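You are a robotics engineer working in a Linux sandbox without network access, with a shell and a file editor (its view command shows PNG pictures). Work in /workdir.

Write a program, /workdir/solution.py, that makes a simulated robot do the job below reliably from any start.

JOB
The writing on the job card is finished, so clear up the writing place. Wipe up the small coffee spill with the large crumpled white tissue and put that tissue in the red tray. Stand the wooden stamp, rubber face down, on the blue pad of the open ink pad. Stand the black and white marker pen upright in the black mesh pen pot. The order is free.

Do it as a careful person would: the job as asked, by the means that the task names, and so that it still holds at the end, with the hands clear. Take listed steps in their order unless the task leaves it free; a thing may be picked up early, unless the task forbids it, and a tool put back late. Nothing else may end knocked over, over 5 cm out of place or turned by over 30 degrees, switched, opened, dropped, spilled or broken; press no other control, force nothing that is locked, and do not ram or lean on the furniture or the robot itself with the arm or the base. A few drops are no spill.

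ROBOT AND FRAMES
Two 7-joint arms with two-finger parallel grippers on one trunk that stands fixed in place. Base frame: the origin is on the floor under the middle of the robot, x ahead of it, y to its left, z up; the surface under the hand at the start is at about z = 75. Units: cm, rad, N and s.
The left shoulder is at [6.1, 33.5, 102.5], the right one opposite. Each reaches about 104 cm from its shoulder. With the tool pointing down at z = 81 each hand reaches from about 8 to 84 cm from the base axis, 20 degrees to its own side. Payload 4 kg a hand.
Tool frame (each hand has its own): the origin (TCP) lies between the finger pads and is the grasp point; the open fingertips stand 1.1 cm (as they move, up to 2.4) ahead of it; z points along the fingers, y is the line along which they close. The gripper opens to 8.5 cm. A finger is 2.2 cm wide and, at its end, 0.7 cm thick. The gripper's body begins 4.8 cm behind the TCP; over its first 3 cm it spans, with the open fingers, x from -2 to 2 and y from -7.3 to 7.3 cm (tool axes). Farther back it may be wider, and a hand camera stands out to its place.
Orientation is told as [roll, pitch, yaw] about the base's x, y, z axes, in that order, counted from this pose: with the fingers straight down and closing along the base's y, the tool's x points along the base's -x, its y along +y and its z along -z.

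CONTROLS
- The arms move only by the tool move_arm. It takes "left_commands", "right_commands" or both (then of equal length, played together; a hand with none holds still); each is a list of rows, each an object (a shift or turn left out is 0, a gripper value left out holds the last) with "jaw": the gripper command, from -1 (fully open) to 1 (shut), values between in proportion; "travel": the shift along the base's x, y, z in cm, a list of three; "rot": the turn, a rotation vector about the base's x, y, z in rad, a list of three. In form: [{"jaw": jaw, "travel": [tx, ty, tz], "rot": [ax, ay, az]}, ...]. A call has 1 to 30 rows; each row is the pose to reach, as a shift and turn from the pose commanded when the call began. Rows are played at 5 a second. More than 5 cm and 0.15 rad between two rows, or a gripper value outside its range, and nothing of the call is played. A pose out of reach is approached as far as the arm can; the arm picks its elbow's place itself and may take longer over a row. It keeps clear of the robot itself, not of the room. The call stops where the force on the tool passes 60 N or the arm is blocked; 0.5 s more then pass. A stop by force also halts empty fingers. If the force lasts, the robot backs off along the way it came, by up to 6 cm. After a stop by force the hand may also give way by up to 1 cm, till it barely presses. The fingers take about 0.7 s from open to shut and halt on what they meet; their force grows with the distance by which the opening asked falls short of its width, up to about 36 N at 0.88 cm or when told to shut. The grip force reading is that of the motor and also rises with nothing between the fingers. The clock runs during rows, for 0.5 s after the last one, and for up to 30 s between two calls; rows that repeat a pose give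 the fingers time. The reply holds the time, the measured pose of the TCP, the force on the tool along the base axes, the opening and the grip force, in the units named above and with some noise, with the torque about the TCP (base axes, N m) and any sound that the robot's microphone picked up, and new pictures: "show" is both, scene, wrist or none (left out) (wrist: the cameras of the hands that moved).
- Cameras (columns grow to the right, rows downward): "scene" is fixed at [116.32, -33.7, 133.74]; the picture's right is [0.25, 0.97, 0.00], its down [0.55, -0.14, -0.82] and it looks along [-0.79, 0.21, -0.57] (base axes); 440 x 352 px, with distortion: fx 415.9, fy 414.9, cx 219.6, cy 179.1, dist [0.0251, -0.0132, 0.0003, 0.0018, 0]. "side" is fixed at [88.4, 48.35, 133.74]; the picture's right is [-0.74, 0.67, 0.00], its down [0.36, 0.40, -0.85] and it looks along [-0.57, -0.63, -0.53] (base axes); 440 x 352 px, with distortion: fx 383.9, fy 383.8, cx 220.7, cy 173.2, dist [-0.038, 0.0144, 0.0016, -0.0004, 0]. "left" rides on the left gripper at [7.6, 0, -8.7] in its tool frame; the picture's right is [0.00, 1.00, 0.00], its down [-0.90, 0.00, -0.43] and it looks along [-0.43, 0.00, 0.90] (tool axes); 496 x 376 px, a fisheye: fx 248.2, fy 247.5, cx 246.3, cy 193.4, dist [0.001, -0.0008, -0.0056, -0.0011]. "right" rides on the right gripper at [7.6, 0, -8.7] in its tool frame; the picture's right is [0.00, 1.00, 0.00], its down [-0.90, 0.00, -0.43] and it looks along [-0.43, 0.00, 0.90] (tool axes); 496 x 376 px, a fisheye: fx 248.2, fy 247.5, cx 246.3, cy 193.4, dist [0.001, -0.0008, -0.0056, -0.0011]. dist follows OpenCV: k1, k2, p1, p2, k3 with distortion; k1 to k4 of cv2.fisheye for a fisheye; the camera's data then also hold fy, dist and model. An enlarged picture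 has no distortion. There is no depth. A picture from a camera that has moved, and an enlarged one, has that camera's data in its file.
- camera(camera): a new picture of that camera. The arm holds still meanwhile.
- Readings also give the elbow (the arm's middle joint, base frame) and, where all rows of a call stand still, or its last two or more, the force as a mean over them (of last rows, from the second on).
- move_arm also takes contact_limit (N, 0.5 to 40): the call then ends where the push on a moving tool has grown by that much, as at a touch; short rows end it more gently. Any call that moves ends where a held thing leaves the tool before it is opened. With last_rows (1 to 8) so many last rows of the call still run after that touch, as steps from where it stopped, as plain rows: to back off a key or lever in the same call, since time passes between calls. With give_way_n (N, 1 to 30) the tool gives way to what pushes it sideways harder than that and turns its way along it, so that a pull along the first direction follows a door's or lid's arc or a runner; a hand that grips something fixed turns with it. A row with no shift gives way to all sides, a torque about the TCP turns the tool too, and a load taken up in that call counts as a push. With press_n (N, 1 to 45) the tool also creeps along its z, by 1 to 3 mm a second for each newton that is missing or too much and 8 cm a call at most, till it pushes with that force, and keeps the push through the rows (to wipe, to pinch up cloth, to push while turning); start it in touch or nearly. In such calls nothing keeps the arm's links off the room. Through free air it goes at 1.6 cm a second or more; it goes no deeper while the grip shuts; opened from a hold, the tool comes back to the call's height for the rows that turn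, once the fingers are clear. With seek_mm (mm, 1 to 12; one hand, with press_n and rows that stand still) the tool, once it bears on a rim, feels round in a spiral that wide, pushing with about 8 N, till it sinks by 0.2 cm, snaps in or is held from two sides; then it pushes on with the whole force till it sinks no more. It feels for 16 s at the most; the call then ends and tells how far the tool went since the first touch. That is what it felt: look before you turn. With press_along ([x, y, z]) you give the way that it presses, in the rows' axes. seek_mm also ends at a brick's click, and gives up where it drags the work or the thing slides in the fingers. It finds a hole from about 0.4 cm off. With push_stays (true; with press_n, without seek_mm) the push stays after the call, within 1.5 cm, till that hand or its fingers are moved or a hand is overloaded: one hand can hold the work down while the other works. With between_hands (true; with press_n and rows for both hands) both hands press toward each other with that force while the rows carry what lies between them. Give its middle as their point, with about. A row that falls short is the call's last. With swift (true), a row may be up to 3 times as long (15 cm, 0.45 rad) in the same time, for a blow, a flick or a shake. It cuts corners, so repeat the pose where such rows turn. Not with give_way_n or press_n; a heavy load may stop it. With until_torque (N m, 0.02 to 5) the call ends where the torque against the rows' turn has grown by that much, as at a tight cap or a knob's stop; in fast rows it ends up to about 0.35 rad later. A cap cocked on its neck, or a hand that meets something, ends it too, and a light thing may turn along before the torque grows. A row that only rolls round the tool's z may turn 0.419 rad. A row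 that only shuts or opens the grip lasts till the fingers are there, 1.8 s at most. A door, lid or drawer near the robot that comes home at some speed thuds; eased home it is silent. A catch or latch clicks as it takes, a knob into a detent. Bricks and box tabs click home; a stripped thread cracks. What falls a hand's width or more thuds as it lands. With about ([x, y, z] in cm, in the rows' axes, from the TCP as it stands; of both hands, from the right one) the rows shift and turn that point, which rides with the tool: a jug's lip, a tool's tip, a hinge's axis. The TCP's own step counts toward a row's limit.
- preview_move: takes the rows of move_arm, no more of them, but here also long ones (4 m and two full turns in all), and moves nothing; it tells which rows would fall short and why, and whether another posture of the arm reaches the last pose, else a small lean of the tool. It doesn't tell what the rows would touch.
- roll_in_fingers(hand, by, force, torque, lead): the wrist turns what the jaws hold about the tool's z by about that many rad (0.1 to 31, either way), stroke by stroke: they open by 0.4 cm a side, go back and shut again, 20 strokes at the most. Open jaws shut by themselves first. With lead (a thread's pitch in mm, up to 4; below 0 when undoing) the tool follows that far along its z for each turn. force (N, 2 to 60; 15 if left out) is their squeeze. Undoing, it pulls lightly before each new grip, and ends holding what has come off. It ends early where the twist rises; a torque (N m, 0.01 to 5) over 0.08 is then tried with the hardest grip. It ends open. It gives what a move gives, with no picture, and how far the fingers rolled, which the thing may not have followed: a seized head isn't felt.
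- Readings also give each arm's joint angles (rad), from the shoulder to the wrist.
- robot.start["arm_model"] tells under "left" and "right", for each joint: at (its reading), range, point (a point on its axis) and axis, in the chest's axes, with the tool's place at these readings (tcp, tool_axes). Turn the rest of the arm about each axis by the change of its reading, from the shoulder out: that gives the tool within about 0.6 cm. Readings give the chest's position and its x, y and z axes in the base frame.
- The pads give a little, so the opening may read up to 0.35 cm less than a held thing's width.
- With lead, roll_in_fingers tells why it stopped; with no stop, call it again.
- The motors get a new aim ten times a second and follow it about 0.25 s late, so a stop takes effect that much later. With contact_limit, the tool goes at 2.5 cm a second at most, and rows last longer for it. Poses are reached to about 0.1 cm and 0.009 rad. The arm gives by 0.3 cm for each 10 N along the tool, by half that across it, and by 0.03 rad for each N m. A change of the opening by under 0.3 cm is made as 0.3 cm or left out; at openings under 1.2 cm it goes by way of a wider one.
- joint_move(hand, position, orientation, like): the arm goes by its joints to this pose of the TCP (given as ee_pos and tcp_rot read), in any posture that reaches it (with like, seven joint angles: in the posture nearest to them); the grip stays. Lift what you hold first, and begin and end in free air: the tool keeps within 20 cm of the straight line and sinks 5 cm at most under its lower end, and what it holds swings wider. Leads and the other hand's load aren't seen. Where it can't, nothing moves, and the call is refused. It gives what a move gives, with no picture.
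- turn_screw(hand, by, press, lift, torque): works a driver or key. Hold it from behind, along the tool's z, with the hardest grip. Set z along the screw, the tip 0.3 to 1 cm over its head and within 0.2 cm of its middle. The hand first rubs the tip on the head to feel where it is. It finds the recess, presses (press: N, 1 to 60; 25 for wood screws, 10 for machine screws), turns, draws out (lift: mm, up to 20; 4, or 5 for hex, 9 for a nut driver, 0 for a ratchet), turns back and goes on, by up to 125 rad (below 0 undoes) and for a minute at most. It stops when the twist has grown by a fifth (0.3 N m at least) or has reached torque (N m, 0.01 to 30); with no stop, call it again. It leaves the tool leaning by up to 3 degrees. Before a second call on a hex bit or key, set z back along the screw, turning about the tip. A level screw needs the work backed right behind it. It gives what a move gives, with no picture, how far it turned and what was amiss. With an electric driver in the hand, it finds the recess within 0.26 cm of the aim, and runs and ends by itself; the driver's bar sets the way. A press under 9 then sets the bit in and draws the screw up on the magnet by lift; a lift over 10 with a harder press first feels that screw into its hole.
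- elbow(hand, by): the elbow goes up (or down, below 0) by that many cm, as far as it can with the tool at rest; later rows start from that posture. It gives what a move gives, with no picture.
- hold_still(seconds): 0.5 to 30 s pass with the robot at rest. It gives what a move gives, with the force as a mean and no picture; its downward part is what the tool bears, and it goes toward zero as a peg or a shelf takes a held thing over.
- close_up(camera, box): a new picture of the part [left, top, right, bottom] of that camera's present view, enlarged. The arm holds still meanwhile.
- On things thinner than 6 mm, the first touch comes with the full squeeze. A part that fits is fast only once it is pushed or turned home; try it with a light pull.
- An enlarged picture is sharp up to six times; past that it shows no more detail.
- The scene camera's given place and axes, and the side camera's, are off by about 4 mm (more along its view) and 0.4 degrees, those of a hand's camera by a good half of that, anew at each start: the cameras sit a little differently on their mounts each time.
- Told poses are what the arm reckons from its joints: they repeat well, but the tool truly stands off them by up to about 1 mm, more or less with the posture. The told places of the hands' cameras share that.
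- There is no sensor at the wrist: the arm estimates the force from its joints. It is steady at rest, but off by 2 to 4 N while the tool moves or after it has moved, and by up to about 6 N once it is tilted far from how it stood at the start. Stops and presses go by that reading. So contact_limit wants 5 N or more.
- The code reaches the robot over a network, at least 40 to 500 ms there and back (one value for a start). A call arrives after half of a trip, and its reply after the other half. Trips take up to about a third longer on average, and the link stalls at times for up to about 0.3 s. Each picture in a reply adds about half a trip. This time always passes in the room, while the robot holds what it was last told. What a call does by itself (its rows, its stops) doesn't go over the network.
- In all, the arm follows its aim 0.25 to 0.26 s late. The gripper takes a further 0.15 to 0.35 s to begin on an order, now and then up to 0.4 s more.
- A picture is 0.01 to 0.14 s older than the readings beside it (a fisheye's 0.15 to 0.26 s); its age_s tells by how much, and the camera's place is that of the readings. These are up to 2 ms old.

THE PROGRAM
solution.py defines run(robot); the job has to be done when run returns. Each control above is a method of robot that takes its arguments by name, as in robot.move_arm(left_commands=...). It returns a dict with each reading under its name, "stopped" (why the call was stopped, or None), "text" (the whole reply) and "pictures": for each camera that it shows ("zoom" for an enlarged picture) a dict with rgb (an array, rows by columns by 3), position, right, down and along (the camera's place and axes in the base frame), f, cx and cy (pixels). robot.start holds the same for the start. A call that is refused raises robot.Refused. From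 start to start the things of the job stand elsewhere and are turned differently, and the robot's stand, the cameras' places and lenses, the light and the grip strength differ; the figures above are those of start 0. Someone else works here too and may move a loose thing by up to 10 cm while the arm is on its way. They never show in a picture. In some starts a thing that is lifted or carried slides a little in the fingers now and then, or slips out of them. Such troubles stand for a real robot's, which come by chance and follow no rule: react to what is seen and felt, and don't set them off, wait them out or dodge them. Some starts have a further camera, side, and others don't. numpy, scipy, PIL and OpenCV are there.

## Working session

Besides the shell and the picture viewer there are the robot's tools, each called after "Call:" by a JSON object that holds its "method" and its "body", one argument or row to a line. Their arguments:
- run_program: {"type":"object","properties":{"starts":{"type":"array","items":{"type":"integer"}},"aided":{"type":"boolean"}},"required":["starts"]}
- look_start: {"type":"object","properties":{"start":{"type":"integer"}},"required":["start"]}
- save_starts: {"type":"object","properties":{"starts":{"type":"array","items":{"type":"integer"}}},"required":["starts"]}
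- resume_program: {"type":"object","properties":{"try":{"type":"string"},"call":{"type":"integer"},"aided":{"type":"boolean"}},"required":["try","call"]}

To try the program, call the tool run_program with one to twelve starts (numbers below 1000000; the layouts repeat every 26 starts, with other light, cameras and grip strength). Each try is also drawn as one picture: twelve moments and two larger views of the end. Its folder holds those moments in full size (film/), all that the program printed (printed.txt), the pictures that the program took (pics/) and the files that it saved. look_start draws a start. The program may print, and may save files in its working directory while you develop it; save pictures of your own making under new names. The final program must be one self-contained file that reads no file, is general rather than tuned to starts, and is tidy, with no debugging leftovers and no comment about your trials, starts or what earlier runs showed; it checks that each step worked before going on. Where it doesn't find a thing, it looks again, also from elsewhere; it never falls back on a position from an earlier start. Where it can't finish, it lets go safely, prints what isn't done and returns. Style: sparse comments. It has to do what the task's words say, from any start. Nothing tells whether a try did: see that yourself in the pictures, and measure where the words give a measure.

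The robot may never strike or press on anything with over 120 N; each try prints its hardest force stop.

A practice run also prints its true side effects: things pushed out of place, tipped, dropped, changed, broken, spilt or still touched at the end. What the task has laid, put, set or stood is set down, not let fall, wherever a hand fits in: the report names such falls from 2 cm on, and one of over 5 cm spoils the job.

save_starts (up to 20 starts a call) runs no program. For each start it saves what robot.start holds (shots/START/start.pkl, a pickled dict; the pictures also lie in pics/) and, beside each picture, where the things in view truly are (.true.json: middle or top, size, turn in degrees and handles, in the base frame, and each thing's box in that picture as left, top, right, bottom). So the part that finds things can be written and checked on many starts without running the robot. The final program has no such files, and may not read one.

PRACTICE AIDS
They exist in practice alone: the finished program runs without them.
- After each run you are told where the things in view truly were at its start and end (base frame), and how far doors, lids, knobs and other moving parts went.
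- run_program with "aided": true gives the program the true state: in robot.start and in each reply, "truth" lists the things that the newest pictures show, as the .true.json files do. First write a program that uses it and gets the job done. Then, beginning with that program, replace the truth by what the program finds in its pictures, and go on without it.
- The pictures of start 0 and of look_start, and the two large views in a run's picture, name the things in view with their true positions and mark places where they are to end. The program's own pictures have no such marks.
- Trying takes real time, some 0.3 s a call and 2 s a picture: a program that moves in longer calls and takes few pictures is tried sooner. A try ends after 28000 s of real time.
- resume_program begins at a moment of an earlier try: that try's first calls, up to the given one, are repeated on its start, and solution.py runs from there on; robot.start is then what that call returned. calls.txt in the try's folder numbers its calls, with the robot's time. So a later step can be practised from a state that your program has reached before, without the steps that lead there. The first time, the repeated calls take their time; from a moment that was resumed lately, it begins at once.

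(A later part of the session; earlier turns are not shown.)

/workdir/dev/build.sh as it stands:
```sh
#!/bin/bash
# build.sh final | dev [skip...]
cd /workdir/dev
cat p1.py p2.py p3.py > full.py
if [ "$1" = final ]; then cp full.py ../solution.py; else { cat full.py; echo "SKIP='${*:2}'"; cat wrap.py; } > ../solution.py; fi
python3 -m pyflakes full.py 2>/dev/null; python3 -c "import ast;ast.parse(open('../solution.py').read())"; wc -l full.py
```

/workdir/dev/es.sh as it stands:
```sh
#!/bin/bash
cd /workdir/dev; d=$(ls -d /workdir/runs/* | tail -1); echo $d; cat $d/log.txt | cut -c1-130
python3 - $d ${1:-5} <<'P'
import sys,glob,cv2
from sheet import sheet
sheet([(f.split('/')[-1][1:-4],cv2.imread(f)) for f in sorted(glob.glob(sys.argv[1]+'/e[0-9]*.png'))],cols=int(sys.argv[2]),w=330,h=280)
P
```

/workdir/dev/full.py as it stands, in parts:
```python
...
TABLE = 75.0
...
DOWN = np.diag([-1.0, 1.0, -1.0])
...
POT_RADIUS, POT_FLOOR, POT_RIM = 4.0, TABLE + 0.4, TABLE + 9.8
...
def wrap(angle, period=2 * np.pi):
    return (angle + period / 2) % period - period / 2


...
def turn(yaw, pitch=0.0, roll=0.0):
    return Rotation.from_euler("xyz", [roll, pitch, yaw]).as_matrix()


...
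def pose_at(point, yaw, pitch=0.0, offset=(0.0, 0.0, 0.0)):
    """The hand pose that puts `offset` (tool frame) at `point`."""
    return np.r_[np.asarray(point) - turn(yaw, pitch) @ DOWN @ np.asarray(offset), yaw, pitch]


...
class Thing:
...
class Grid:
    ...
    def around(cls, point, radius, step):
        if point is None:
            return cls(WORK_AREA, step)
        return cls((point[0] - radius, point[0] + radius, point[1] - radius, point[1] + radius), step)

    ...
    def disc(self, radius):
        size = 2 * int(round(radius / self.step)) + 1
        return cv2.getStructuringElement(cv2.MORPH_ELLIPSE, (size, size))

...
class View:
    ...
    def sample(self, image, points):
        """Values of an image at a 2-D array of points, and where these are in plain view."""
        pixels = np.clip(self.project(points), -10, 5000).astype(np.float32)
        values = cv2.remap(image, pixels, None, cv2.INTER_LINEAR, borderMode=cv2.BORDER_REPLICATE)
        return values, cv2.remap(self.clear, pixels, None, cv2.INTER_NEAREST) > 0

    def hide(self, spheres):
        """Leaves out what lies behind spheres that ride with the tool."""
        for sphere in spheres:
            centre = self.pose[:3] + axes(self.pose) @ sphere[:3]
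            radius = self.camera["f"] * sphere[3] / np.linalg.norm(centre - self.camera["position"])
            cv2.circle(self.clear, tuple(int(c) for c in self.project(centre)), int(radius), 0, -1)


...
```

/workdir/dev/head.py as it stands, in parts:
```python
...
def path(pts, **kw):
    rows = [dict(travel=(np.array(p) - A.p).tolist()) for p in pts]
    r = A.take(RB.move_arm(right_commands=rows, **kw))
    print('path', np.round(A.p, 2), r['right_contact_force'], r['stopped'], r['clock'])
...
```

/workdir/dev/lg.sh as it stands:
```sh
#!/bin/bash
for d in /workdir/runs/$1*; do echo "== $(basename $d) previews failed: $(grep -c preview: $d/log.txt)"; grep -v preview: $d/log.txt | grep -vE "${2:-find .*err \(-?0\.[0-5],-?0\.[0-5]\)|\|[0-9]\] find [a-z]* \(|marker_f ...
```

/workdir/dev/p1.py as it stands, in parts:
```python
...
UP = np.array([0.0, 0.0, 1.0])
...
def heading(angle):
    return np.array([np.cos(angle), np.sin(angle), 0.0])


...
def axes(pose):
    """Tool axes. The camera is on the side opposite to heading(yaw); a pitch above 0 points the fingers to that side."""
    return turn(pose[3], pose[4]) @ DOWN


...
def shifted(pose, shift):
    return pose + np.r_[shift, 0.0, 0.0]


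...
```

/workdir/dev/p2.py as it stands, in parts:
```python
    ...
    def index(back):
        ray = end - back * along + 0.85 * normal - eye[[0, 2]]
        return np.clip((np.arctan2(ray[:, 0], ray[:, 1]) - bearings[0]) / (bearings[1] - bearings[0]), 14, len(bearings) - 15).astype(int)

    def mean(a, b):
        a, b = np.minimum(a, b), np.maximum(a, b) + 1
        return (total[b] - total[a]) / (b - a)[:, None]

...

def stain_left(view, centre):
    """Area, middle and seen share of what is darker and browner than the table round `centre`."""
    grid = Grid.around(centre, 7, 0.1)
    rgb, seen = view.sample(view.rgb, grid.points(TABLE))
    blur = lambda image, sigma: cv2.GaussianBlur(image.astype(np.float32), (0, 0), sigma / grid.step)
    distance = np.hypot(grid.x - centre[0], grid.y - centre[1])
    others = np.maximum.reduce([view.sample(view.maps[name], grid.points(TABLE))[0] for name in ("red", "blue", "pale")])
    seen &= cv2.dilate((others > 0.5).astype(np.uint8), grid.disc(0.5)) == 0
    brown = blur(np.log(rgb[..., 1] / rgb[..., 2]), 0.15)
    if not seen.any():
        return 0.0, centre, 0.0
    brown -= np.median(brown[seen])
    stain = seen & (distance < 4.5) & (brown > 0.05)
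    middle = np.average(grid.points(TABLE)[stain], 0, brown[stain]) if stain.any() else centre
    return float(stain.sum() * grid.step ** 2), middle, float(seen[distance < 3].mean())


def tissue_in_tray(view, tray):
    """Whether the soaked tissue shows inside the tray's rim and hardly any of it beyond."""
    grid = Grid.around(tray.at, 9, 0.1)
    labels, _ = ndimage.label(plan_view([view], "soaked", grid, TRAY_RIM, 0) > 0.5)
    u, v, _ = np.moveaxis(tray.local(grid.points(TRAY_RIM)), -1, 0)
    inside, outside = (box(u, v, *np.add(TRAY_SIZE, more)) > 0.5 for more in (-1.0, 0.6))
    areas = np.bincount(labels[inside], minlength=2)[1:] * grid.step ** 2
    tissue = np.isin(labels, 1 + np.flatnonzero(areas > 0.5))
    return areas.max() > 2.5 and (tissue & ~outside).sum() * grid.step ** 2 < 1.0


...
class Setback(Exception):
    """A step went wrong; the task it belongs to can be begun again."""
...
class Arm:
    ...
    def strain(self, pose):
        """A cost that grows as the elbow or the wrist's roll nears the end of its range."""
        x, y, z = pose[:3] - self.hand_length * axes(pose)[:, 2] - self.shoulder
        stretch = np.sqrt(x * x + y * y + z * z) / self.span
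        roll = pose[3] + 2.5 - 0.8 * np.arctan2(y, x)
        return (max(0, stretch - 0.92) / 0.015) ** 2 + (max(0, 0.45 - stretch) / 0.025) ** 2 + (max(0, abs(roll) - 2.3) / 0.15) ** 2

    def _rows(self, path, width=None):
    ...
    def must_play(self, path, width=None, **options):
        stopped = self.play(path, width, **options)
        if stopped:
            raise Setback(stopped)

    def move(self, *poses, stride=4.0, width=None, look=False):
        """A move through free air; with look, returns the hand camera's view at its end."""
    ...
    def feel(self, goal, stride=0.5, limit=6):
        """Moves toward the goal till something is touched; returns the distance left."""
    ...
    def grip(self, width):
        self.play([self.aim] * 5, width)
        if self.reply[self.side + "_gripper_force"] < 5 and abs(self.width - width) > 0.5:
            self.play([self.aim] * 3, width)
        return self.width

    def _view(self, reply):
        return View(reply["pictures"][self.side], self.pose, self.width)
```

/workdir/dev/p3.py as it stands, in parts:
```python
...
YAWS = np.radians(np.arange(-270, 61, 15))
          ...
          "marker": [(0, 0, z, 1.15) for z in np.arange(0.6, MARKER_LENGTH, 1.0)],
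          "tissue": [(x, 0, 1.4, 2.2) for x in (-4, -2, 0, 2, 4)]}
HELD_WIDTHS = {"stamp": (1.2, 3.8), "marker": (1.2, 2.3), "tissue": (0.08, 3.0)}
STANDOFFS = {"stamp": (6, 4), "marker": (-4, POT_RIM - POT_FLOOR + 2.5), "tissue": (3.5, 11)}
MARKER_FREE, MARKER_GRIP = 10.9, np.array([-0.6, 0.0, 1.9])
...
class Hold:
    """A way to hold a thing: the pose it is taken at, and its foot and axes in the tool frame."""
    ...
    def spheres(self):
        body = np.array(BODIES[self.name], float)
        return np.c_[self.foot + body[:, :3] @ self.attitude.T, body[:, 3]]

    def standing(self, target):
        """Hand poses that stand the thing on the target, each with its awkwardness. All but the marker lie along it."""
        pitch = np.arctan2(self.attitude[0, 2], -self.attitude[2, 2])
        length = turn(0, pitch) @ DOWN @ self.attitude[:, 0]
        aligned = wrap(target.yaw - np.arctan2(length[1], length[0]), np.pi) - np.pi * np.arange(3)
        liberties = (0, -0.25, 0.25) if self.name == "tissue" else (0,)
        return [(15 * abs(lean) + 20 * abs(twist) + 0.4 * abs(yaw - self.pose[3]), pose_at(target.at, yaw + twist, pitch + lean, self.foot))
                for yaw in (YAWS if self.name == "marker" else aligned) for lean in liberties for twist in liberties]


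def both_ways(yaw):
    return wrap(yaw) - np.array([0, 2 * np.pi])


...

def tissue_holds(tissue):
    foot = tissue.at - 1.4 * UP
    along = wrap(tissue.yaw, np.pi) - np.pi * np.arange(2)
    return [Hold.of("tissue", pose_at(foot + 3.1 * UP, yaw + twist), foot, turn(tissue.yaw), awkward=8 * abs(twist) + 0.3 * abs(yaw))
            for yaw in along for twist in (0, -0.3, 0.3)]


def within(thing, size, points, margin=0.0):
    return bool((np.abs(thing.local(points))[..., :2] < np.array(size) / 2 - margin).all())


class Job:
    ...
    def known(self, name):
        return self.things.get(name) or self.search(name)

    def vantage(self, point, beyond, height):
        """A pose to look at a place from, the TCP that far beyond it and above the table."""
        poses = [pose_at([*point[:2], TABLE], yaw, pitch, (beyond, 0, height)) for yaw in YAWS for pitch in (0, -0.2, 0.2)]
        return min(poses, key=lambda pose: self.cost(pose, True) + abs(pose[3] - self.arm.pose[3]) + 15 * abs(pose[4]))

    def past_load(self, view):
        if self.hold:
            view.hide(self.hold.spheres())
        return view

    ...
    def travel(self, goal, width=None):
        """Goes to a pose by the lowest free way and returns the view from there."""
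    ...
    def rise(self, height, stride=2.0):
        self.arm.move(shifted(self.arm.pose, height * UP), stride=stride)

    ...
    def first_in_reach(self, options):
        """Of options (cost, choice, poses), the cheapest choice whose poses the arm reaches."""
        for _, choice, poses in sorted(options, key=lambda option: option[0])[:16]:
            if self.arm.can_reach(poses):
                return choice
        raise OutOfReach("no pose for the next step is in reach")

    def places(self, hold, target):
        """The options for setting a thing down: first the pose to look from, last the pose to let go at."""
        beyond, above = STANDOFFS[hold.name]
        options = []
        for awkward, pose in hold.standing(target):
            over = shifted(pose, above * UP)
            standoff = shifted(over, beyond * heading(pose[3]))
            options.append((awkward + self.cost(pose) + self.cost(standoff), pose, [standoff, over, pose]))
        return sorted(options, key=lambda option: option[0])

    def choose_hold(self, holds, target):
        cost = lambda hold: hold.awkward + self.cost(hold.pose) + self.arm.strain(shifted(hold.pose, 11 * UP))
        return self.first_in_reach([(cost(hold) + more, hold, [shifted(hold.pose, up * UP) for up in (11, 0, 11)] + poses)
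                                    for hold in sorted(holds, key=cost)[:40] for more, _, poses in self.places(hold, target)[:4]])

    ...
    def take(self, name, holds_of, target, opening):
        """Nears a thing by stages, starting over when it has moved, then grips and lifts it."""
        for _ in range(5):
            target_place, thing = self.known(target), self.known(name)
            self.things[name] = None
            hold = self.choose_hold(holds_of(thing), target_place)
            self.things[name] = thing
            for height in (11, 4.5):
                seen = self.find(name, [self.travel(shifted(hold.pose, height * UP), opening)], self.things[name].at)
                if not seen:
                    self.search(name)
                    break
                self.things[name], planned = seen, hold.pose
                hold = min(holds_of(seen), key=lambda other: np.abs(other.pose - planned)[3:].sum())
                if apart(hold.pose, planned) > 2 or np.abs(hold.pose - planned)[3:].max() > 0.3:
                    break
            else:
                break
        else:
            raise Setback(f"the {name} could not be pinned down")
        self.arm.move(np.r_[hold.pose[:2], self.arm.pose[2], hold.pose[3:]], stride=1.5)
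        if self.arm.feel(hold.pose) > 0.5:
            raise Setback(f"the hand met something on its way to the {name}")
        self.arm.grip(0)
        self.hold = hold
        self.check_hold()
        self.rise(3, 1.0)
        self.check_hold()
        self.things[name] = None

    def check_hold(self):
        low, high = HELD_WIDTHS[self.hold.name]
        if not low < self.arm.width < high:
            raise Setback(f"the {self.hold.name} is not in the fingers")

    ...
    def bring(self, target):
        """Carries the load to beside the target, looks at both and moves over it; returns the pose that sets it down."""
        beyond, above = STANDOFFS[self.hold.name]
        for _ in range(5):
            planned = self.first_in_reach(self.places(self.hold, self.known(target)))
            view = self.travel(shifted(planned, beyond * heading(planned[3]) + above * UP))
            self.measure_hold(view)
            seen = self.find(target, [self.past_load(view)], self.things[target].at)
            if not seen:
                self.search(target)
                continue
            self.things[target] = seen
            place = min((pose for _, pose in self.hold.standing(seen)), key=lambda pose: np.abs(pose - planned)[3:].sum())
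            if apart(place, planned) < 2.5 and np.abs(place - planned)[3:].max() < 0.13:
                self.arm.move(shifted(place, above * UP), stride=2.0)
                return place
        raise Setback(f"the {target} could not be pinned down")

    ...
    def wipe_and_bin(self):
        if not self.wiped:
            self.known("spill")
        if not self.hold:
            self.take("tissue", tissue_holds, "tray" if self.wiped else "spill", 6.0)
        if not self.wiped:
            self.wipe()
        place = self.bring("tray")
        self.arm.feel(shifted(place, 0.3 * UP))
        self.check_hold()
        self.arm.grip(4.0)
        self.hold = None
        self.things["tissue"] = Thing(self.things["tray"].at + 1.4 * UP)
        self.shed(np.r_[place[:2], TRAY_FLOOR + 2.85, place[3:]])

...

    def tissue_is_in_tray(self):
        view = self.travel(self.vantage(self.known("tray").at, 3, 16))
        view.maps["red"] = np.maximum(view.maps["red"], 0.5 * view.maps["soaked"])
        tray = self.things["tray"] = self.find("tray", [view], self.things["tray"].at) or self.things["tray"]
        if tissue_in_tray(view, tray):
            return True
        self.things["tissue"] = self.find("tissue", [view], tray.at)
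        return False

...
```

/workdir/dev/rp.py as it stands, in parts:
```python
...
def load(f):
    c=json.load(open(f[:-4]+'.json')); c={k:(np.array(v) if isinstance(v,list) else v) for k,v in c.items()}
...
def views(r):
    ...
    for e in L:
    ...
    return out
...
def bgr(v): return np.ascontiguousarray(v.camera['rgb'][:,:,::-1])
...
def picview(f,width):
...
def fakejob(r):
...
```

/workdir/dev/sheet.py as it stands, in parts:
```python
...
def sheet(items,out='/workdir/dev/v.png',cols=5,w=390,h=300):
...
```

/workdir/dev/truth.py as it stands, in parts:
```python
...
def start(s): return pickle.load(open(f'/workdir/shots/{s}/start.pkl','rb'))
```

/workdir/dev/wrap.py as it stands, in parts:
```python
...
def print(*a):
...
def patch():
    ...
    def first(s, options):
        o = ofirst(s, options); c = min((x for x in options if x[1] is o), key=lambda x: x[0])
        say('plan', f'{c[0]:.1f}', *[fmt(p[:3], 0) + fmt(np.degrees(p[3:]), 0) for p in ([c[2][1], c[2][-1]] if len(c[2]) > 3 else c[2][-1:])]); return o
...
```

```bash
/workdir/dev/es.sh 4 | grep -v '^ [0-9]'
```

```text
/workdir/runs/021_start3
shut 40.6 [60.36, 3.0, 78.66] [1.0, 2.1, -1.3] 0.21 23.9 
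   T [67.9, -9.8, 79.4] tool (-0.2 0.1 2.6) own (4.9 -1.0 1.3) (2.3 1.3 3.8) (-5.0 0.6 5.0) (-5.3 -1.1 1.6) 0.22
rub 51.7 [68.04, -9.89, 78.02] [-0.4, 1.3, -0.9] 0.21 23.4 
   T [73.2, -7.3, 83.6] tool (0.3 0.3 2.4) own (4.9 -1.0 1.3) (2.4 1.2 3.1) (-2.8 0.6 4.2) (-1.4 1.7 2.2) 0.13
rub 63.4 [68.0, -9.85, 77.95] [1.5, 2.8, 0.2] 0.21 23.7 
   T [73.2, -7.4, 83.7] tool (0.4 0.3 2.3) own (4.8 -1.1 1.3) (2.6 0.8 3.2) (-2.0 0.7 3.6) (-1.3 1.4 2.1) 0.13
open 71.0 [59.97, -17.84, 78.07] [0.1, 1.4, -1.1] 3.99 0.1 
   T [58.2, -18.1, 79.1] tool (-0.8 1.7 5.0) own (1.6 0.1 8.6) (-0.5 2.0 7.6) (-2.7 2.7 3.4) (-1.8 2.2 1.4) 0.1
```

View /workdir/dev/v.png

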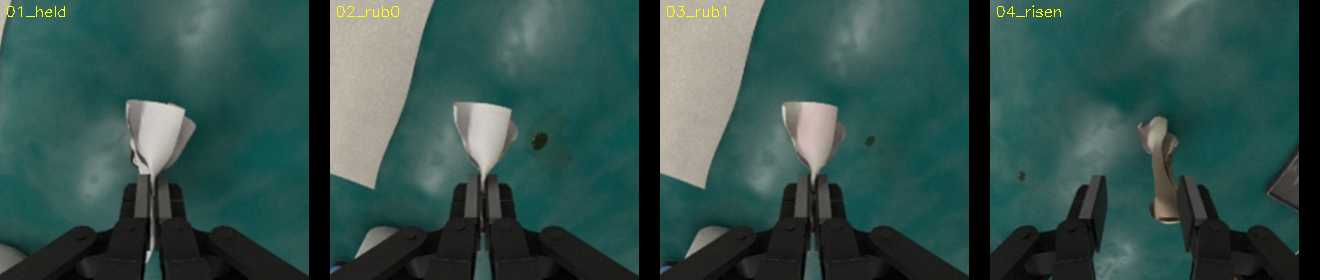

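```bash
cd /workdir/dev; cat > exp2_base.py <<'E'

def log(*a):
    with open('log.txt','a') as f: print(*a,file=f)
class P:
    def __init__(s,robot): s._r=robot; s.Refused=robot.Refused; s.start={**robot.start,'arm_model':MODEL}
    def __getattr__(s,n): return getattr(s._r,n)
K=[0]
def snap(a,tag,view=None,spill=None):
    view=view or a.move(a.aim,look=True)
    K[0]+=1; cv2.imwrite(f'e{K[0]:02d}_{tag}.png',np.ascontiguousarray(view.camera['rgb'][20:310,90:410,::-1]))
    for t in a.reply.get('truth',[]):
        if 'large' in t['name']:
            f=lambda c:'(%.1f %.1f %.1f)'%tuple((np.array(c)-a.pose[:3])@axes(a.pose))
            log(tag,a.reply['clock'],'w',a.width,'T',t['centre'],f(t['centre']),'own',*[f(c) for c in t['own_corners']],t['lies_open'])
    return view
E
cat > mkexp2.sh <<'E'
#!/bin/bash
cd /workdir/dev
python3 - "$1" <<'P'
import sys,pickle,json,numpy as np
m=pickle.load(open('/workdir/shots/3/start.pkl','rb'))['arm_model']
m=json.loads(json.dumps(m,default=lambda x:x.tolist()))
open('/workdir/solution.py','w').write(open('p1.py').read()+open('p2.py').read()+open('p3.py').read()+f'\nMODEL={m!r}\n'+open('exp2_base.py').read()+open(sys.argv[1]).read())
P
E
chmod +x mkexp2.sh
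cat > e6.py <<'E'
def run(robot):
    a=Arm(P(robot),'right')
    g=np.array([55.9,4.0,78.0,2.946,np.radians(30)])
    a.move(shifted(g,4*UP)); a.move(g,stride=1.5); a.grip(0)
    a.move(shifted(g,6*UP),stride=2)
    S=np.array([68.1,-9.9,75]); yaw=2.094
    al,ac=heading(yaw),heading(yaw+np.pi/2)
    c=np.r_[S+4*al+4.4*UP,yaw,0]
    snap(a,'held',a.move(shifted(c,6*UP),look=True))
    ph=np.linspace(0,2*np.pi,31)[1:,None]
    for k in range(3):
        a.move(shifted(c,3*UP),c,stride=2)
        pat=2.5*np.sin(3*ph)*ac if k==0 else 3*np.sin(3*ph)*ac+2.5*(np.cos(3*ph)-1)*al
        a.must_play([shifted(c,p) for p in pat],show='wrist'); snap(a,'down',a._view(a.reply))
        snap(a,'rub%d'%k,a.move(shifted(c,6*UP),shifted(c,9*UP+7*ac),look=True))
    T=np.r_[S+[-10,-8,9],yaw,0]
    a.move(T); a.move(shifted(T,-5*UP+2*al),stride=1.5); a.grip(4)
    snap(a,'risen',a.move(shifted(a.aim,6*UP),stride=1.5,look=True))
E
./mkexp2.sh e6.py
```

```text
(no output)
```

Call:
{"method": "resume_program", "body": {
  "try": "014_start3",
  "call": 10,
  "aided": true
}}

```text
start 3: the program ran to its end; ended at 84 s after 18 calls; force stops 0; side effects: none; picture: runs/022_start3/film.png
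truly, at the start (base frame, cm): large crumpled tissue middle [60.1, 3.1, 76.3], its own corners [[65.7, 2.7, 77.1], [62.2, 1.9, 75.4], [55.2, 4.5, 75.0], [54.9, 4.5, 77.1]], 29% lying open; reject tray top [59.7, -41.5, 75.4], turned 77.0 degrees; rubber stamp middle [38.2, -8.0, 78.9], turned -43.0 degrees; ink pad top [36.2, -25.0, 76.4], turned -88.0 degrees; marker pen middle [50.0, 11.0, 75.9], turned 90.0 degrees; pen pot top [43.2, -44.5, 75.4], turned -154.0 degrees; job card middle [50.0, 11.0, 75.0], turned -94.0 degrees; pen pot middle [43.2, -44.5, 79.9], turned -154.0 degrees; packing carton right flap middle [67.3, -56.4, 86.3], turned to 5.0 degrees (shut -90.0, open 60.0); red reject tray middle [59.7, -41.5, 76.4], turned 77.0 degrees; packing carton back flap middle [57.5, -70.6, 86.8], turned to 4.0 degrees (shut -90.0, open 60.0); mug middle [74.0, 11.0, 79.7], turned -130.0 degrees; ink pad middle [39.8, -24.9, 75.8], turned -88.0 degrees; flask cup middle [79.0, 25.0, 98.2], turned 90.0 degrees; vacuum flask middle [79.0, 25.0, 87.6], turned 90.0 degrees; white tub lid middle [80.0, -35.0, 82.9], turned 90.0 degrees
truly, at the end (base frame, cm): large crumpled tissue middle [57.5, -17.4, 75.9], its own corners [[57.9, -20.1, 75.7], [59.3, -18.4, 75.1], [57.3, -16.6, 75.0], [54.5, -16.0, 77.7]], 10% lying open; reject tray top [59.7, -41.5, 75.4], turned 77.0 degrees; rubber stamp middle [38.2, -8.0, 78.9], turned -43.0 degrees; ink pad top [36.2, -25.0, 76.4], turned -88.0 degrees; marker pen middle [50.0, 11.0, 75.9], turned 90.0 degrees; pen pot top [43.2, -44.5, 75.4], turned -154.0 degrees; ink pad middle [39.8, -24.9, 75.8], turned -88.0 degrees; red reject tray middle [59.7, -41.5, 76.4], turned 77.0 degrees; job card middle [50.0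, 11.0, 75.0], turned -94.0 degrees; white tub lid middle [80.0, -35.0, 82.9], turned 90.0 degrees; white parts tub middle [80.0, -35.0, 79.0], turned 90.0 degrees; pen pot middle [43.2, -44.5, 79.9], turned -154.0 degrees; mug middle [74.0, 11.0, 79.7], turned -130.0 degrees; wiping cloth middle [91.8, -4.8, 75.1], its own corners [[104.3, -14.6, 75.1], [101.8, 7.0, 75.1], [80.0, 4.6, 75.1], [82.4, -17.0, 75.1]], 100% lying open; packing carton right flap middle [67.3, -56.4, 86.3], turned to 5.0 degrees (shut -90.0, open 60.0); clear clip base middle [64.0, 55.1, 75.6], turned 78.0 degrees
truly, parts that move: packing carton right flap turns from -90 (shut) to 60 (open) degrees: 5 at the start, 5 to 5 on the way, 5 at the end; packing carton back flap turns from -90 (shut) to 60 (open) degrees: 4 at the start, 4 to 4 on the way, 4 at the end
```

```bash
/workdir/dev/es.sh 4 | grep -v '^ [0-9]'
```

```text
/workdir/runs/022_start3
held 46.1 w 0.17 T [67.1, -9.1, 81.2] (2.9 0.4 4.2) own (8.3 -0.4 5.5) (5.9 1.7 8.0) (-2.8 0.3 3.7) (-1.1 -0.0 0.3) 0.24
down 54.1 w 0.17 T [67.3, -9.3, 76.4] (3.2 0.3 2.9) own (8.6 -0.7 3.3) (6.6 1.3 3.9) (-2.4 0.5 4.3) (-1.1 0.0 0.2) 0.22
rub0 55.9 w 0.17 T [61.1, -12.1, 84.1] (2.5 0.1 4.3) own (8.1 -1.3 4.6) (5.1 1.4 8.1) (-3.8 -0.6 5.2) (-1.1 -0.0 0.2) 0.22
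down 64.5 w 0.17 T [67.1, -7.8, 76.4] (1.8 -0.2 3.0) own (5.1 -0.2 3.7) (3.6 -1.0 4.0) (0.9 -0.2 4.4) (-1.1 0.0 0.2) 0.1
rub1 66.4 w 0.17 T [60.6, -11.2, 84.8] (1.4 0.1 3.6) own (3.9 0.4 4.9) (2.4 0.3 5.6) (-0.2 0.6 5.5) (-1.1 0.0 0.3) 0.09
down 75.0 w 0.17 T [67.0, -7.7, 76.3] (1.7 -0.3 3.1) own (4.8 0.5 4.3) (3.6 -0.8 4.3) (0.9 -0.6 4.4) (-1.1 -0.0 0.2) 0.08
rub2 76.8 w 0.17 T [60.5, -11.0, 84.8] (1.3 0.0 3.6) own (3.6 1.0 5.2) (2.3 -0.5 5.5) (-0.0 0.3 5.3) (-1.1 -0.1 0.2) 0.07
risen 83.5 w 3.97 T [57.5, -17.4, 75.9] (1.3 0.2 9.1) own (3.9 1.2 9.3) (3.1 -0.9 9.9) (0.6 -0.0 10.0) (-1.4 2.1 7.3) 0.1
```

View /workdir/dev/v.png

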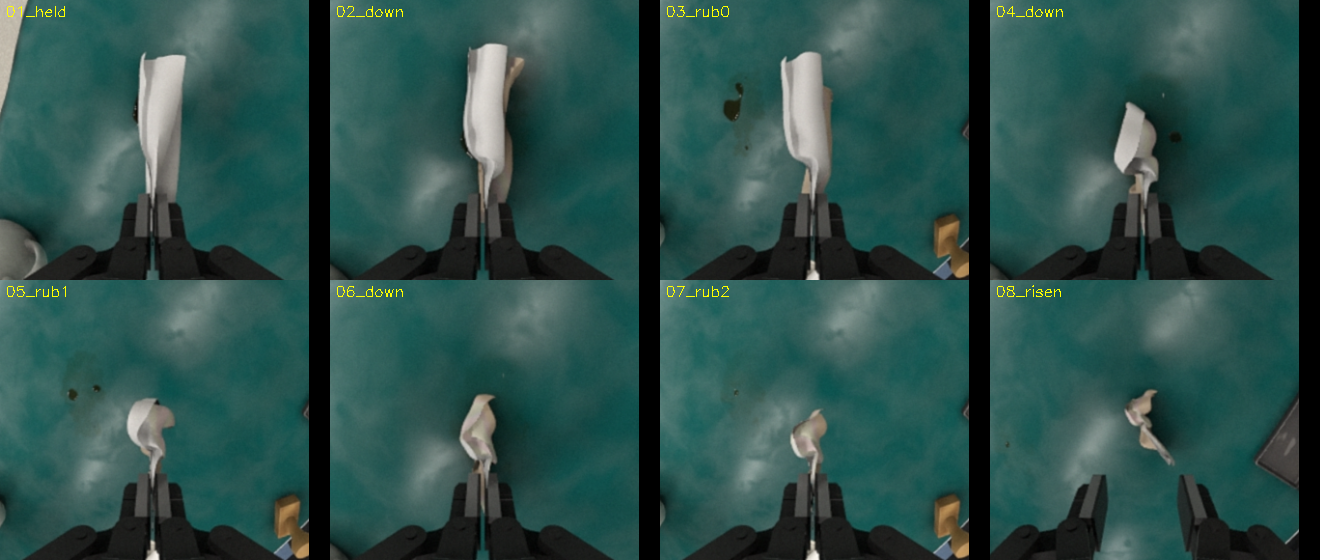

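```bash
cd /workdir/dev; python3 - <<'E'
def sub(f,a,b):
    s=open(f).read(); assert s.count(a)==1,(f,a,s.count(a)); open(f,'w').write(s.replace(a,b))
def cut(f,a,b,new):
    s=open(f).read(); i=s.index(a); j=s.index(b,i); open(f,'w').write(s[:i]+new+s[j:])
cut('p2.py','def stain_left','def tissue_in_tray','''def stain_left(view, centre):
    """Area, worst place and seen share of what is browner than the table round `centre`."""
    grid = Grid.around(centre, 8, 0.1)
    points = grid.points(TABLE)
    rgb, seen = view.sample(view.rgb, points)
    others = np.maximum.reduce([view.sample(view.maps[name], points)[0] for name in ("red", "blue", "pale", "soaked")])
    seen &= cv2.dilate((others > 0.5).astype(np.uint8), grid.disc(0.6)) == 0
    if not seen.any():
        return 0.0, centre, 0.0
    distance = np.hypot(grid.x - centre[0], grid.y - centre[1])
    brown = ndimage.gaussian_filter(np.log(rgb[..., 1] / rgb[..., 2]), 1.5)
    brown -= np.median(brown[seen])
    stain = seen & (distance < 5.5) & (brown > 0.05)
    worst = points.reshape(-1, 3)[ndimage.gaussian_filter(stain * brown ** 2, 8).argmax()] if stain.any() else centre
    return float(stain.sum() * grid.step ** 2), worst, float(seen[distance < 3].mean())


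''')
sub('p2.py','''        return (max(0, stretch - 0.92) / 0.015) ** 2 + (max(0, 0.45 - stretch) / 0.025) ** 2 + (max(0, abs(roll) - 2.3) / 0.15) ** 2
''','''        excess = np.array([(stretch - 0.92) / 0.015, (stretch - 0.965) / 0.004, (0.45 - stretch) / 0.025, (abs(roll) - 2.3) / 0.15])
        return float((np.maximum(excess, 0) ** 2).sum())
''')
sub('p3.py','''"tissue": [(x, 0, 1.4, 2.2) for x in (-4, -2, 0, 2, 4)]}''','''"tissue": [(x, 0, 0.8 + 0.3 * x, 2.0) for x in (-5, -3, -1, 1, 3)]}''')
sub('p3.py','''STANDOFFS = {"stamp": (6, 4), "marker": (-4, POT_RIM - POT_FLOOR + 2.5), "tissue": (3.5, 11)}''','''# From where a target is seen past the load: beyond it, aside and above.
STANDOFFS = {"stamp": (6, 0, 4), "marker": (-4, 0, POT_RIM - POT_FLOOR + 2.5), "tissue": (2, 10, 9)}''')
cut('p3.py','    def standing(self','def both_ways','''    def standing(self, target):
        """Hand poses that stand the thing on the target, each with its awkwardness."""
        pitch = np.arctan2(self.attitude[0, 2], -self.attitude[2, 2])
        length = turn(0, pitch) @ DOWN @ self.attitude[:, 0]
        aligned = wrap(target.yaw - np.arctan2(length[1], length[0]), np.pi) - np.pi * np.arange(3)
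        leans = (0, -0.25, 0.25, -0.45, 0.45) if self.name == "tissue" else (0,)
        twisting = 0 if self.name == "marker" else 4
        return [(15 * abs(lean) + twisting * abs(wrap(yaw - aligned[0], np.pi)) + 0.4 * abs(yaw - self.pose[3]),
                 pose_at(target.at, yaw, pitch + lean, self.foot))
                for yaw in (aligned if self.name == "stamp" else YAWS) for lean in leans]


''')
cut('p3.py','def tissue_holds','def within','''def tissue_holds(tissue):
    """Slanted grips near either end: the rest then hangs below the fingers like a mop, and doesn't wind round them."""
    ahead = max(0.0, tissue.size[0] / 2 - 2.3)
    foot = np.array([0.6 * ahead, 0, 3.2 + 0.375 * ahead])
    along = wrap(tissue.yaw, np.pi) - np.pi * np.arange(2)
    return [Hold("tissue", pose_at(tissue.at + ahead * heading(yaw) - 0.45 * UP, yaw + twist, pitch, (0, 0, 2.4)), foot, DOWN,
                 awkward=8 * abs(twist) + 12 * (np.pi / 6 - pitch))
            for yaw in along for twist in (0, -0.3, 0.3) for pitch in np.radians([30, 15, 0])]


''')
cut('p3.py','    def places(self','    def choose_hold','''    def places(self, hold, target):
        """The options for setting a thing down, as poses: to look from, over the target, to let go at."""
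        beyond, aside, above = STANDOFFS[hold.name]
        options = []
        for awkward, pose in hold.standing(target):
            over = shifted(pose, above * UP)
            standoffs = [shifted(over, turn(pose[3]) @ (beyond, side, 0)) for side in {-aside, aside}]
            cost, standoff = min(((self.cost(standoff), standoff) for standoff in standoffs), key=lambda pair: pair[0])
            poses = [standoff, over, pose]
            options.append((awkward + cost + self.cost(pose) + self.arm.strain(over), poses, poses))
        return sorted(options, key=lambda option: option[0])

''')
sub('p3.py','''        beyond, above = STANDOFFS[self.hold.name]
        for _ in range(5):
            planned = self.first_in_reach(self.places(self.hold, self.known(target)))
            view = self.travel(shifted(planned, beyond * heading(planned[3]) + above * UP))
''','''        for _ in range(5):
            standoff, over, planned = self.first_in_reach(self.places(self.hold, self.known(target)))
            view = self.travel(standoff)
''')
sub('p3.py','''self.arm.move(shifted(place, above * UP), stride=2.0)''','''self.arm.move(place + over - planned, stride=2.0)''')
sub('p3.py','for pitch in (0, -0.2, 0.2)]','for pitch in (0, -0.2, 0.2, -0.4, 0.4)]')
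cut('p3.py','        place = self.bring("tray")','    def tissue_is_in_tray','''        self.arm.feel(self.bring("tray"))
        self.check_hold()
        self.arm.grip(4.0)
        self.hold = None
        self.things["tissue"] = Thing(self.things["tray"].at + 1.4 * UP)
        with suppress(Setback):
            self.shed()

    def wipe(self):
        """Rubs the tissue over the spill, a little lower each time, till the table looks clean."""
        spill, foot = self.things["spill"], self.hold.foot.copy()
        yaw = min(YAWS, key=lambda yaw: abs(yaw - self.arm.pose[3]) + sum(
            self.cost(pose_at(spill.at + beyond * heading(yaw), yaw, 0, foot)) for beyond in (-3, 3)))
        along, across = heading(yaw), heading(yaw + np.pi / 2)
        phases = np.linspace(0, 2 * np.pi, 31)[1:, None]
        aim = spill.at
        for count in range(7):
            centre = pose_at(aim, yaw, 0, foot)
            self.travel(shifted(centre, 5 * UP))
            self.check_hold()
            self.soaked = True
            self.arm.move(centre, stride=1.5)
            for length, width in ((2.5, 2.0), (1.0, 1.5), (2.0, 3.0)):
                self.arm.must_play([shifted(centre, shift) for shift in length * np.sin(2 * phases) * along + width * np.sin(3 * phases) * across])
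            self.hold.foot = foot.copy()
            foot[2] = max(foot[2] - 0.4, 2.7)
            self.rise(5, 2.0)
            side = min((across, -across), key=lambda way: self.cost(shifted(centre, 9 * way + 10 * UP), True))
            view = self.past_load(self.travel(np.r_[spill.at + 9 * side + 2 * along + 14 * UP, yaw, 0]))
            area, aim, seen = stain_left(view, spill.at)
            if area < 0.3 * (count + 1) and seen > 0.7:
                self.wiped = True
                return
        raise Setback("the spill does not come off")

    def shed(self):
        """Draws the open hand off the tissue. If that clings to a finger, stirs it off on the tray's floor."""
        tray, pose = self.things["tray"], self.arm.pose
        floor = pose_at(tray.at + 0.55 * UP, pose[3], pose[4], (0, 0, 2.3))
        over = shifted(floor, 5.5 * UP)
        ways = [(abs(bearing) + 2 * up, shifted(over, 7 * heading(pose[3] + bearing) + up * UP))
                for bearing in (0, -0.7, 0.7, -1.4, 1.4) for up in (0, 4)]
        away = min(ways, key=lambda way: way[0] + self.cost(way[1], True))[1]
        phases = np.linspace(0, 4 * np.pi, 17)[1:]
        stir = [shifted(floor, turn(tray.yaw) @ (2.5 * np.sin(phase), 0.7 * np.sin(2 * phase), 0)) for phase in phases]
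        for _ in range(4):
            risen = np.r_[self.arm.pose[:2], over[2:]]
            if tissue_in_tray(self.arm.move(risen, away, stride=1.5, look=True), tray):
                return
            self.arm.move(shifted(away, 2 * UP), shifted(over, 2 * UP), stride=2.0)
            self.arm.feel(floor)
            self.arm.must_play(stir, 2 + 1.5 * np.cos(phases))

''')
sub('wrap.py',"o = ofirst(s, options); c = min(","o = ofirst(s, options); c = min(")
E
./build.sh dev; python3 - <<'E'
import sys,time; sys.path.insert(0,'/workdir/dev')
from rp import *
t=Thing(np.array([60.3,3.1,76.4]),np.radians(-11),size=(11,2.8))
for h in tissue_holds(t)[::9]: print(h.pose.round(2),h.foot)
j=fakejob('20_9'); j.things={}
h=tissue_holds(t)[9]
for T in (Thing(np.array([79,-22,75.4]),0),Thing(np.array([79,-22,75.4]),1.57),Thing(np.array([86,-22,75.4]),1.57)):
    t0=time.time(); o=j.places(h,T); print(round(time.time()-t0,2),[(round(c,1),p[2].round(1).tolist()) for c,p,_ in o[:2]])
S=np.array([68.1,-9.9,75])
for r,n in (('016','025'),('016','032'),('017','026'),('017','033')):
    v=picview(f'/workdir/runs/{r}_start3/pics/{n}_right.png',0.2); v.hide(h.spheres()); print(r,n,stain_left(v,S))
E
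```

```text
1166 full.py
[64.62  2.26 78.03 -0.19  0.52] [1.92 0.   4.4 ]
[55.98  3.94 78.03 -3.33  0.52] [1.92 0.   4.4 ]
0.15 [(np.float64(3.8), [76.1, -22.0, 79.2, -3.1, 0.2]), (np.float64(4.8), [76.2, -21.2, 79.2, -3.4, 0.2])]
0.06 [(np.float64(8.3), [76.4, -20.5, 79.2, -3.7, 0.2]), (np.float64(9.0), [76.2, -21.2, 79.2, -3.4, 0.2])]
0.06 [(np.float64(12.0), [82.5, -21.1, 78.5, -3.4, 0.4]), (np.float64(13.1), [82.4, -22.0, 78.5, -3.1, 0.4])]
016 025 (13.350000000000003, array([68.1, -8.9, 75. ]), 0.9111269107714184)
016 032 (0.5100000000000001, array([66.6, -8.4, 75. ]), 0.9960895840739424)
017 026 (16.820000000000004, array([68.2, -8.8, 75. ]), 0.8553146107358692)
017 033 (1.5400000000000003, array([68. , -8.6, 75. ]), 0.8922858158549591)
```

Call:
{"method": "run_program", "body": {
  "starts": [9],
  "aided": true
}}

```text
start 9: the program ran to its end; ended at 281 s after 176 calls; force stops 0; side effects: reject tray was pushed out of place; reject tray is still touched; used tissue is still touched; picture: runs/023_start9/film.png
truly, at the start (base frame, cm): large crumpled tissue middle [60.1, 3.2, 76.3], its own corners [[65.7, 2.7, 77.1], [62.2, 1.9, 75.4], [55.2, 4.5, 75.0], [54.9, 4.6, 77.1]], 29% lying open; reject tray top [78.9, -21.9, 75.4], turned 179.0 degrees; rubber stamp middle [63.1, 12.5, 78.9], turned 119.0 degrees; ink pad top [40.8, -11.7, 76.4], turned -17.0 degrees; marker pen middle [50.0, 11.0, 75.9], turned 90.0 degrees; pen pot top [50.2, -44.2, 75.4], turned -84.0 degrees; job card middle [50.0, 11.0, 75.0], turned -94.0 degrees; ink pad middle [41.9, -8.3, 75.8], turned -17.0 degrees; pen pot middle [50.2, -44.2, 79.9], turned -84.0 degrees; flask cup middle [79.0, 25.0, 98.2], turned 90.0 degrees; mug middle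 [74.0, 11.0, 79.7], turned -130.0 degrees; vacuum flask middle [79.0, 25.0, 87.6], turned 90.0 degrees
truly, at the end (base frame, cm): large crumpled tissue middle [41.3, -40.2, 110.7], its own corners [[39.4, -41.2, 109.7], [40.5, -40.2, 109.9], [42.7, -39.9, 110.7], [42.1, -40.2, 113.2]], 6% lying open; reject tray top [40.0, -43.2, 109.6], turned -17.0 degrees; rubber stamp middle [40.9, -11.5, 80.3], turned 163.0 degrees; ink pad top [40.8, -11.7, 76.4], turned -17.0 degrees; marker pen middle [50.2, -44.1, 82.1], turned -95.0 degrees; pen pot top [50.2, -44.2, 75.4], turned -84.0 degrees; red reject tray middle [39.5, -43.2, 110.4], turned -17.0 degrees; pen pot middle [50.2, -44.2, 79.9], turned -84.0 degrees; packing carton right flap middle [67.3, -56.3, 86.3], turned to 5.0 degrees (shut -90.0, open 60.0); packing carton back flap middle [57.5, -70.5, 86.8], turned to 4.0 degrees (shut -90.0, open 60.0); clear clip base middle [64.0, 55.1, 75.6], turned 78.0 degrees; clear clip base middle [64.2, 46.0, 75.6], turned -3.0 degrees
truly, parts that move: packing carton right flap turns from -90 (shut) to 60 (open) degrees: 5 at the start, 5 to 5 on the way, 5 at the end; packing carton back flap turns from -90 (shut) to 60 (open) degrees: 4 at the start, 4 to 4 on the way, 4 at the end; packing carton front flap turns from -90 (shut) to 60 (open) degrees: 6 at the start, 6 to 6 on the way, 6 at the end
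Setback: no pose for the next step is in reach
Setback: no pose for the next step is in reach
Setback: no pose for the next step is in reach
Setback: no pose for the next step is in reach
Setback: no pose for the next step is in reach
CRASH
```

```bash
/workdir/dev/lg.sh 023
```

```text
== 023_start9 previews failed: 80
[40|15] held stamp w 3.16 foot (40.8,-18.2,80.4) tilt 1 T [41.0, -17.8, 84.3] tilt 2 foot [80.3, 88.3]
[52|21] CHECK stamp_is_on_pad True {'centre': [40.9, -11.5, 80.3], 'tilt': 0, 'yaw': 163.0}
[74|30] held marker w 1.68 foot (50.2,-40.4,87.3) tilt 2 T [50.4, -40.6, 93.6] tilt 90 foot [86.8, 100.4]
[90|36] CHECK marker_is_in_pot True {'centre': [50.2, -44.1, 82.1], 'tilt': 90, 'yaw': -95.0}
[137|50] stain 1.04 (65.0,-11.3,75.0) 0.82
[166|57] stain 0.00 (68.2,-10.1,75.0) 0.91
[171|59] held tissue w 0.16 foot (77.1,-32.5,84.4) tilt 14 T [76.2, -32.4, 84.9] tilt None foot None
[183|63] in tray? True ([77.9, -22.2, 75.7], 'local', '(-1.0,-0.7,0.3)', 'top', 77.3)
[185|64] find tray (81.1,-22.0,75.4) y87 s0.54   err (2.2,-0.1) 88d
[185|64] in tray? False ([77.9, -22.2, 75.7], 'local', '(-0.3,3.2,0.3)', 'top', 77.3)
[185|64] find tissue (77.1,-22.5,76.4) y-167 s0.90  (5.9,3.3) err (-0.8,-0.3)
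[185|64] CHECK tissue_is_in_tray False {'centre': [77.9, -22.2, 75.7]}
[185|65] plan 11.2 (75,-23,78)(-167,30) (80,-22,79)(-165,14)
[190|66] find tissue (77.0,-22.6,76.4) y-167 s0.99  (5.7,3.3) err (-0.9,-0.4)
[192|67] find tissue (77.0,-22.6,76.4) y-167 s0.99  (5.8,3.3) err (-0.9,-0.4)
[205|72]   TRUTH moved tray (78.5,-20.9,76.4) -> (77.6,-18.3,76.7) tilt 4 tcp [75.39, -22.76, 78.63]
[207|74] plan 11.3 (80,-22,79)(-165,14)
[210|75]   TRUTH moved tray (77.5,-18.8,78.7) -> (76.8,-9.1,84.6) tilt 18 tcp [75.55, -13.38, 87.68]
[210|75] held tissue w 0.32 foot (76.7,-13.1,84.5) tilt 15 T [76.2, -12.6, 84.7] tilt None foot None
[210|75] find tray (78.1,-5.1,75.4) y18 s0.42   err (1.3,4.0) 2d
[212|77]   TRUTH moved tray (76.8,-9.1,84.6) -> (78.9,-11.6,84.9) tilt 10 tcp [77.11, -15.98, 87.42]
[212|77] held tissue w 0.32 foot (78.9,-15.5,84.5) tilt 26 T [78.4, -15.1, 84.7] tilt None foot None
[212|77] find tray (83.3,-5.3,75.4) y110 s0.46   err (4.4,6.3) -85d
[212|78] plan 13.4 (81,-6,78)(-165,26)
[216|79]   TRUTH moved tray (78.9,-11.6,84.9) -> (84.1,-11.8,84.9) tilt 10 tcp [82.22, -16.17, 87.4]
[216|79] held tissue w 0.32 foot (84.0,-15.7,84.5) tilt 26 T [83.5, -15.2, 84.7] tilt None foot None
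[216|79] find tray (88.4,-5.7,75.4) y110 s0.46   err (4.3,6.1) -85d
[216|80] plan 174.2 (87,-6,78)(-165,26)
[219|81]   TRUTH moved tray (84.0,-11.7,84.8) -> (89.2,-12.1,84.8) tilt 10 tcp [87.38, -16.51, 87.36]
[219|81] held tissue w 0.32 foot (89.1,-16.0,84.4) tilt 26 T [88.6, -15.6, 84.7] tilt None foot None
[219|81] find tray (93.6,-6.1,75.4) y110 s0.46   err (4.4,6.0) -85d
[219|97] PRINT Setback: no pose for the next step is in reach
[239|100]   TRUTH moved tray (89.1,-12.4,97.0) -> (39.5,-43.2,110.5) tilt 32 tcp [42.04, -39.98, 114.04]
[239|116] PRINT Setback: no pose for the next step is in reach
[249|135] PRINT Setback: no pose for the next step is in reach
[260|154] PRINT Setback: no pose for the next step is in reach
[270|173] PRINT Setback: no pose for the next step is in reach
[281|177] Traceback (most recent call last):
  File "solution.py", line 1274, in run
    _run(Proxy(robot))
```

```bash
cd /workdir/dev; python3 - <<'E'
from rp import *
V=views('23_9')
def shade(v):
    im=bgr(v).copy(); im[v.clear==0]=im[v.clear==0]//2+[60,0,0]; return im
sheet([(v.n,shade(v)) for v in V if v.n in (50,57,59,63,64,67)],cols=3,w=496,h=376)
for v in V:
    if v.n in (63,64): print(v.pose.round(2),v.width)
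E
```

```text
Traceback (most recent call last):
  File "<stdin>", line 7, in <module>
AttributeError: 'View' object has no attribute 'width'
```

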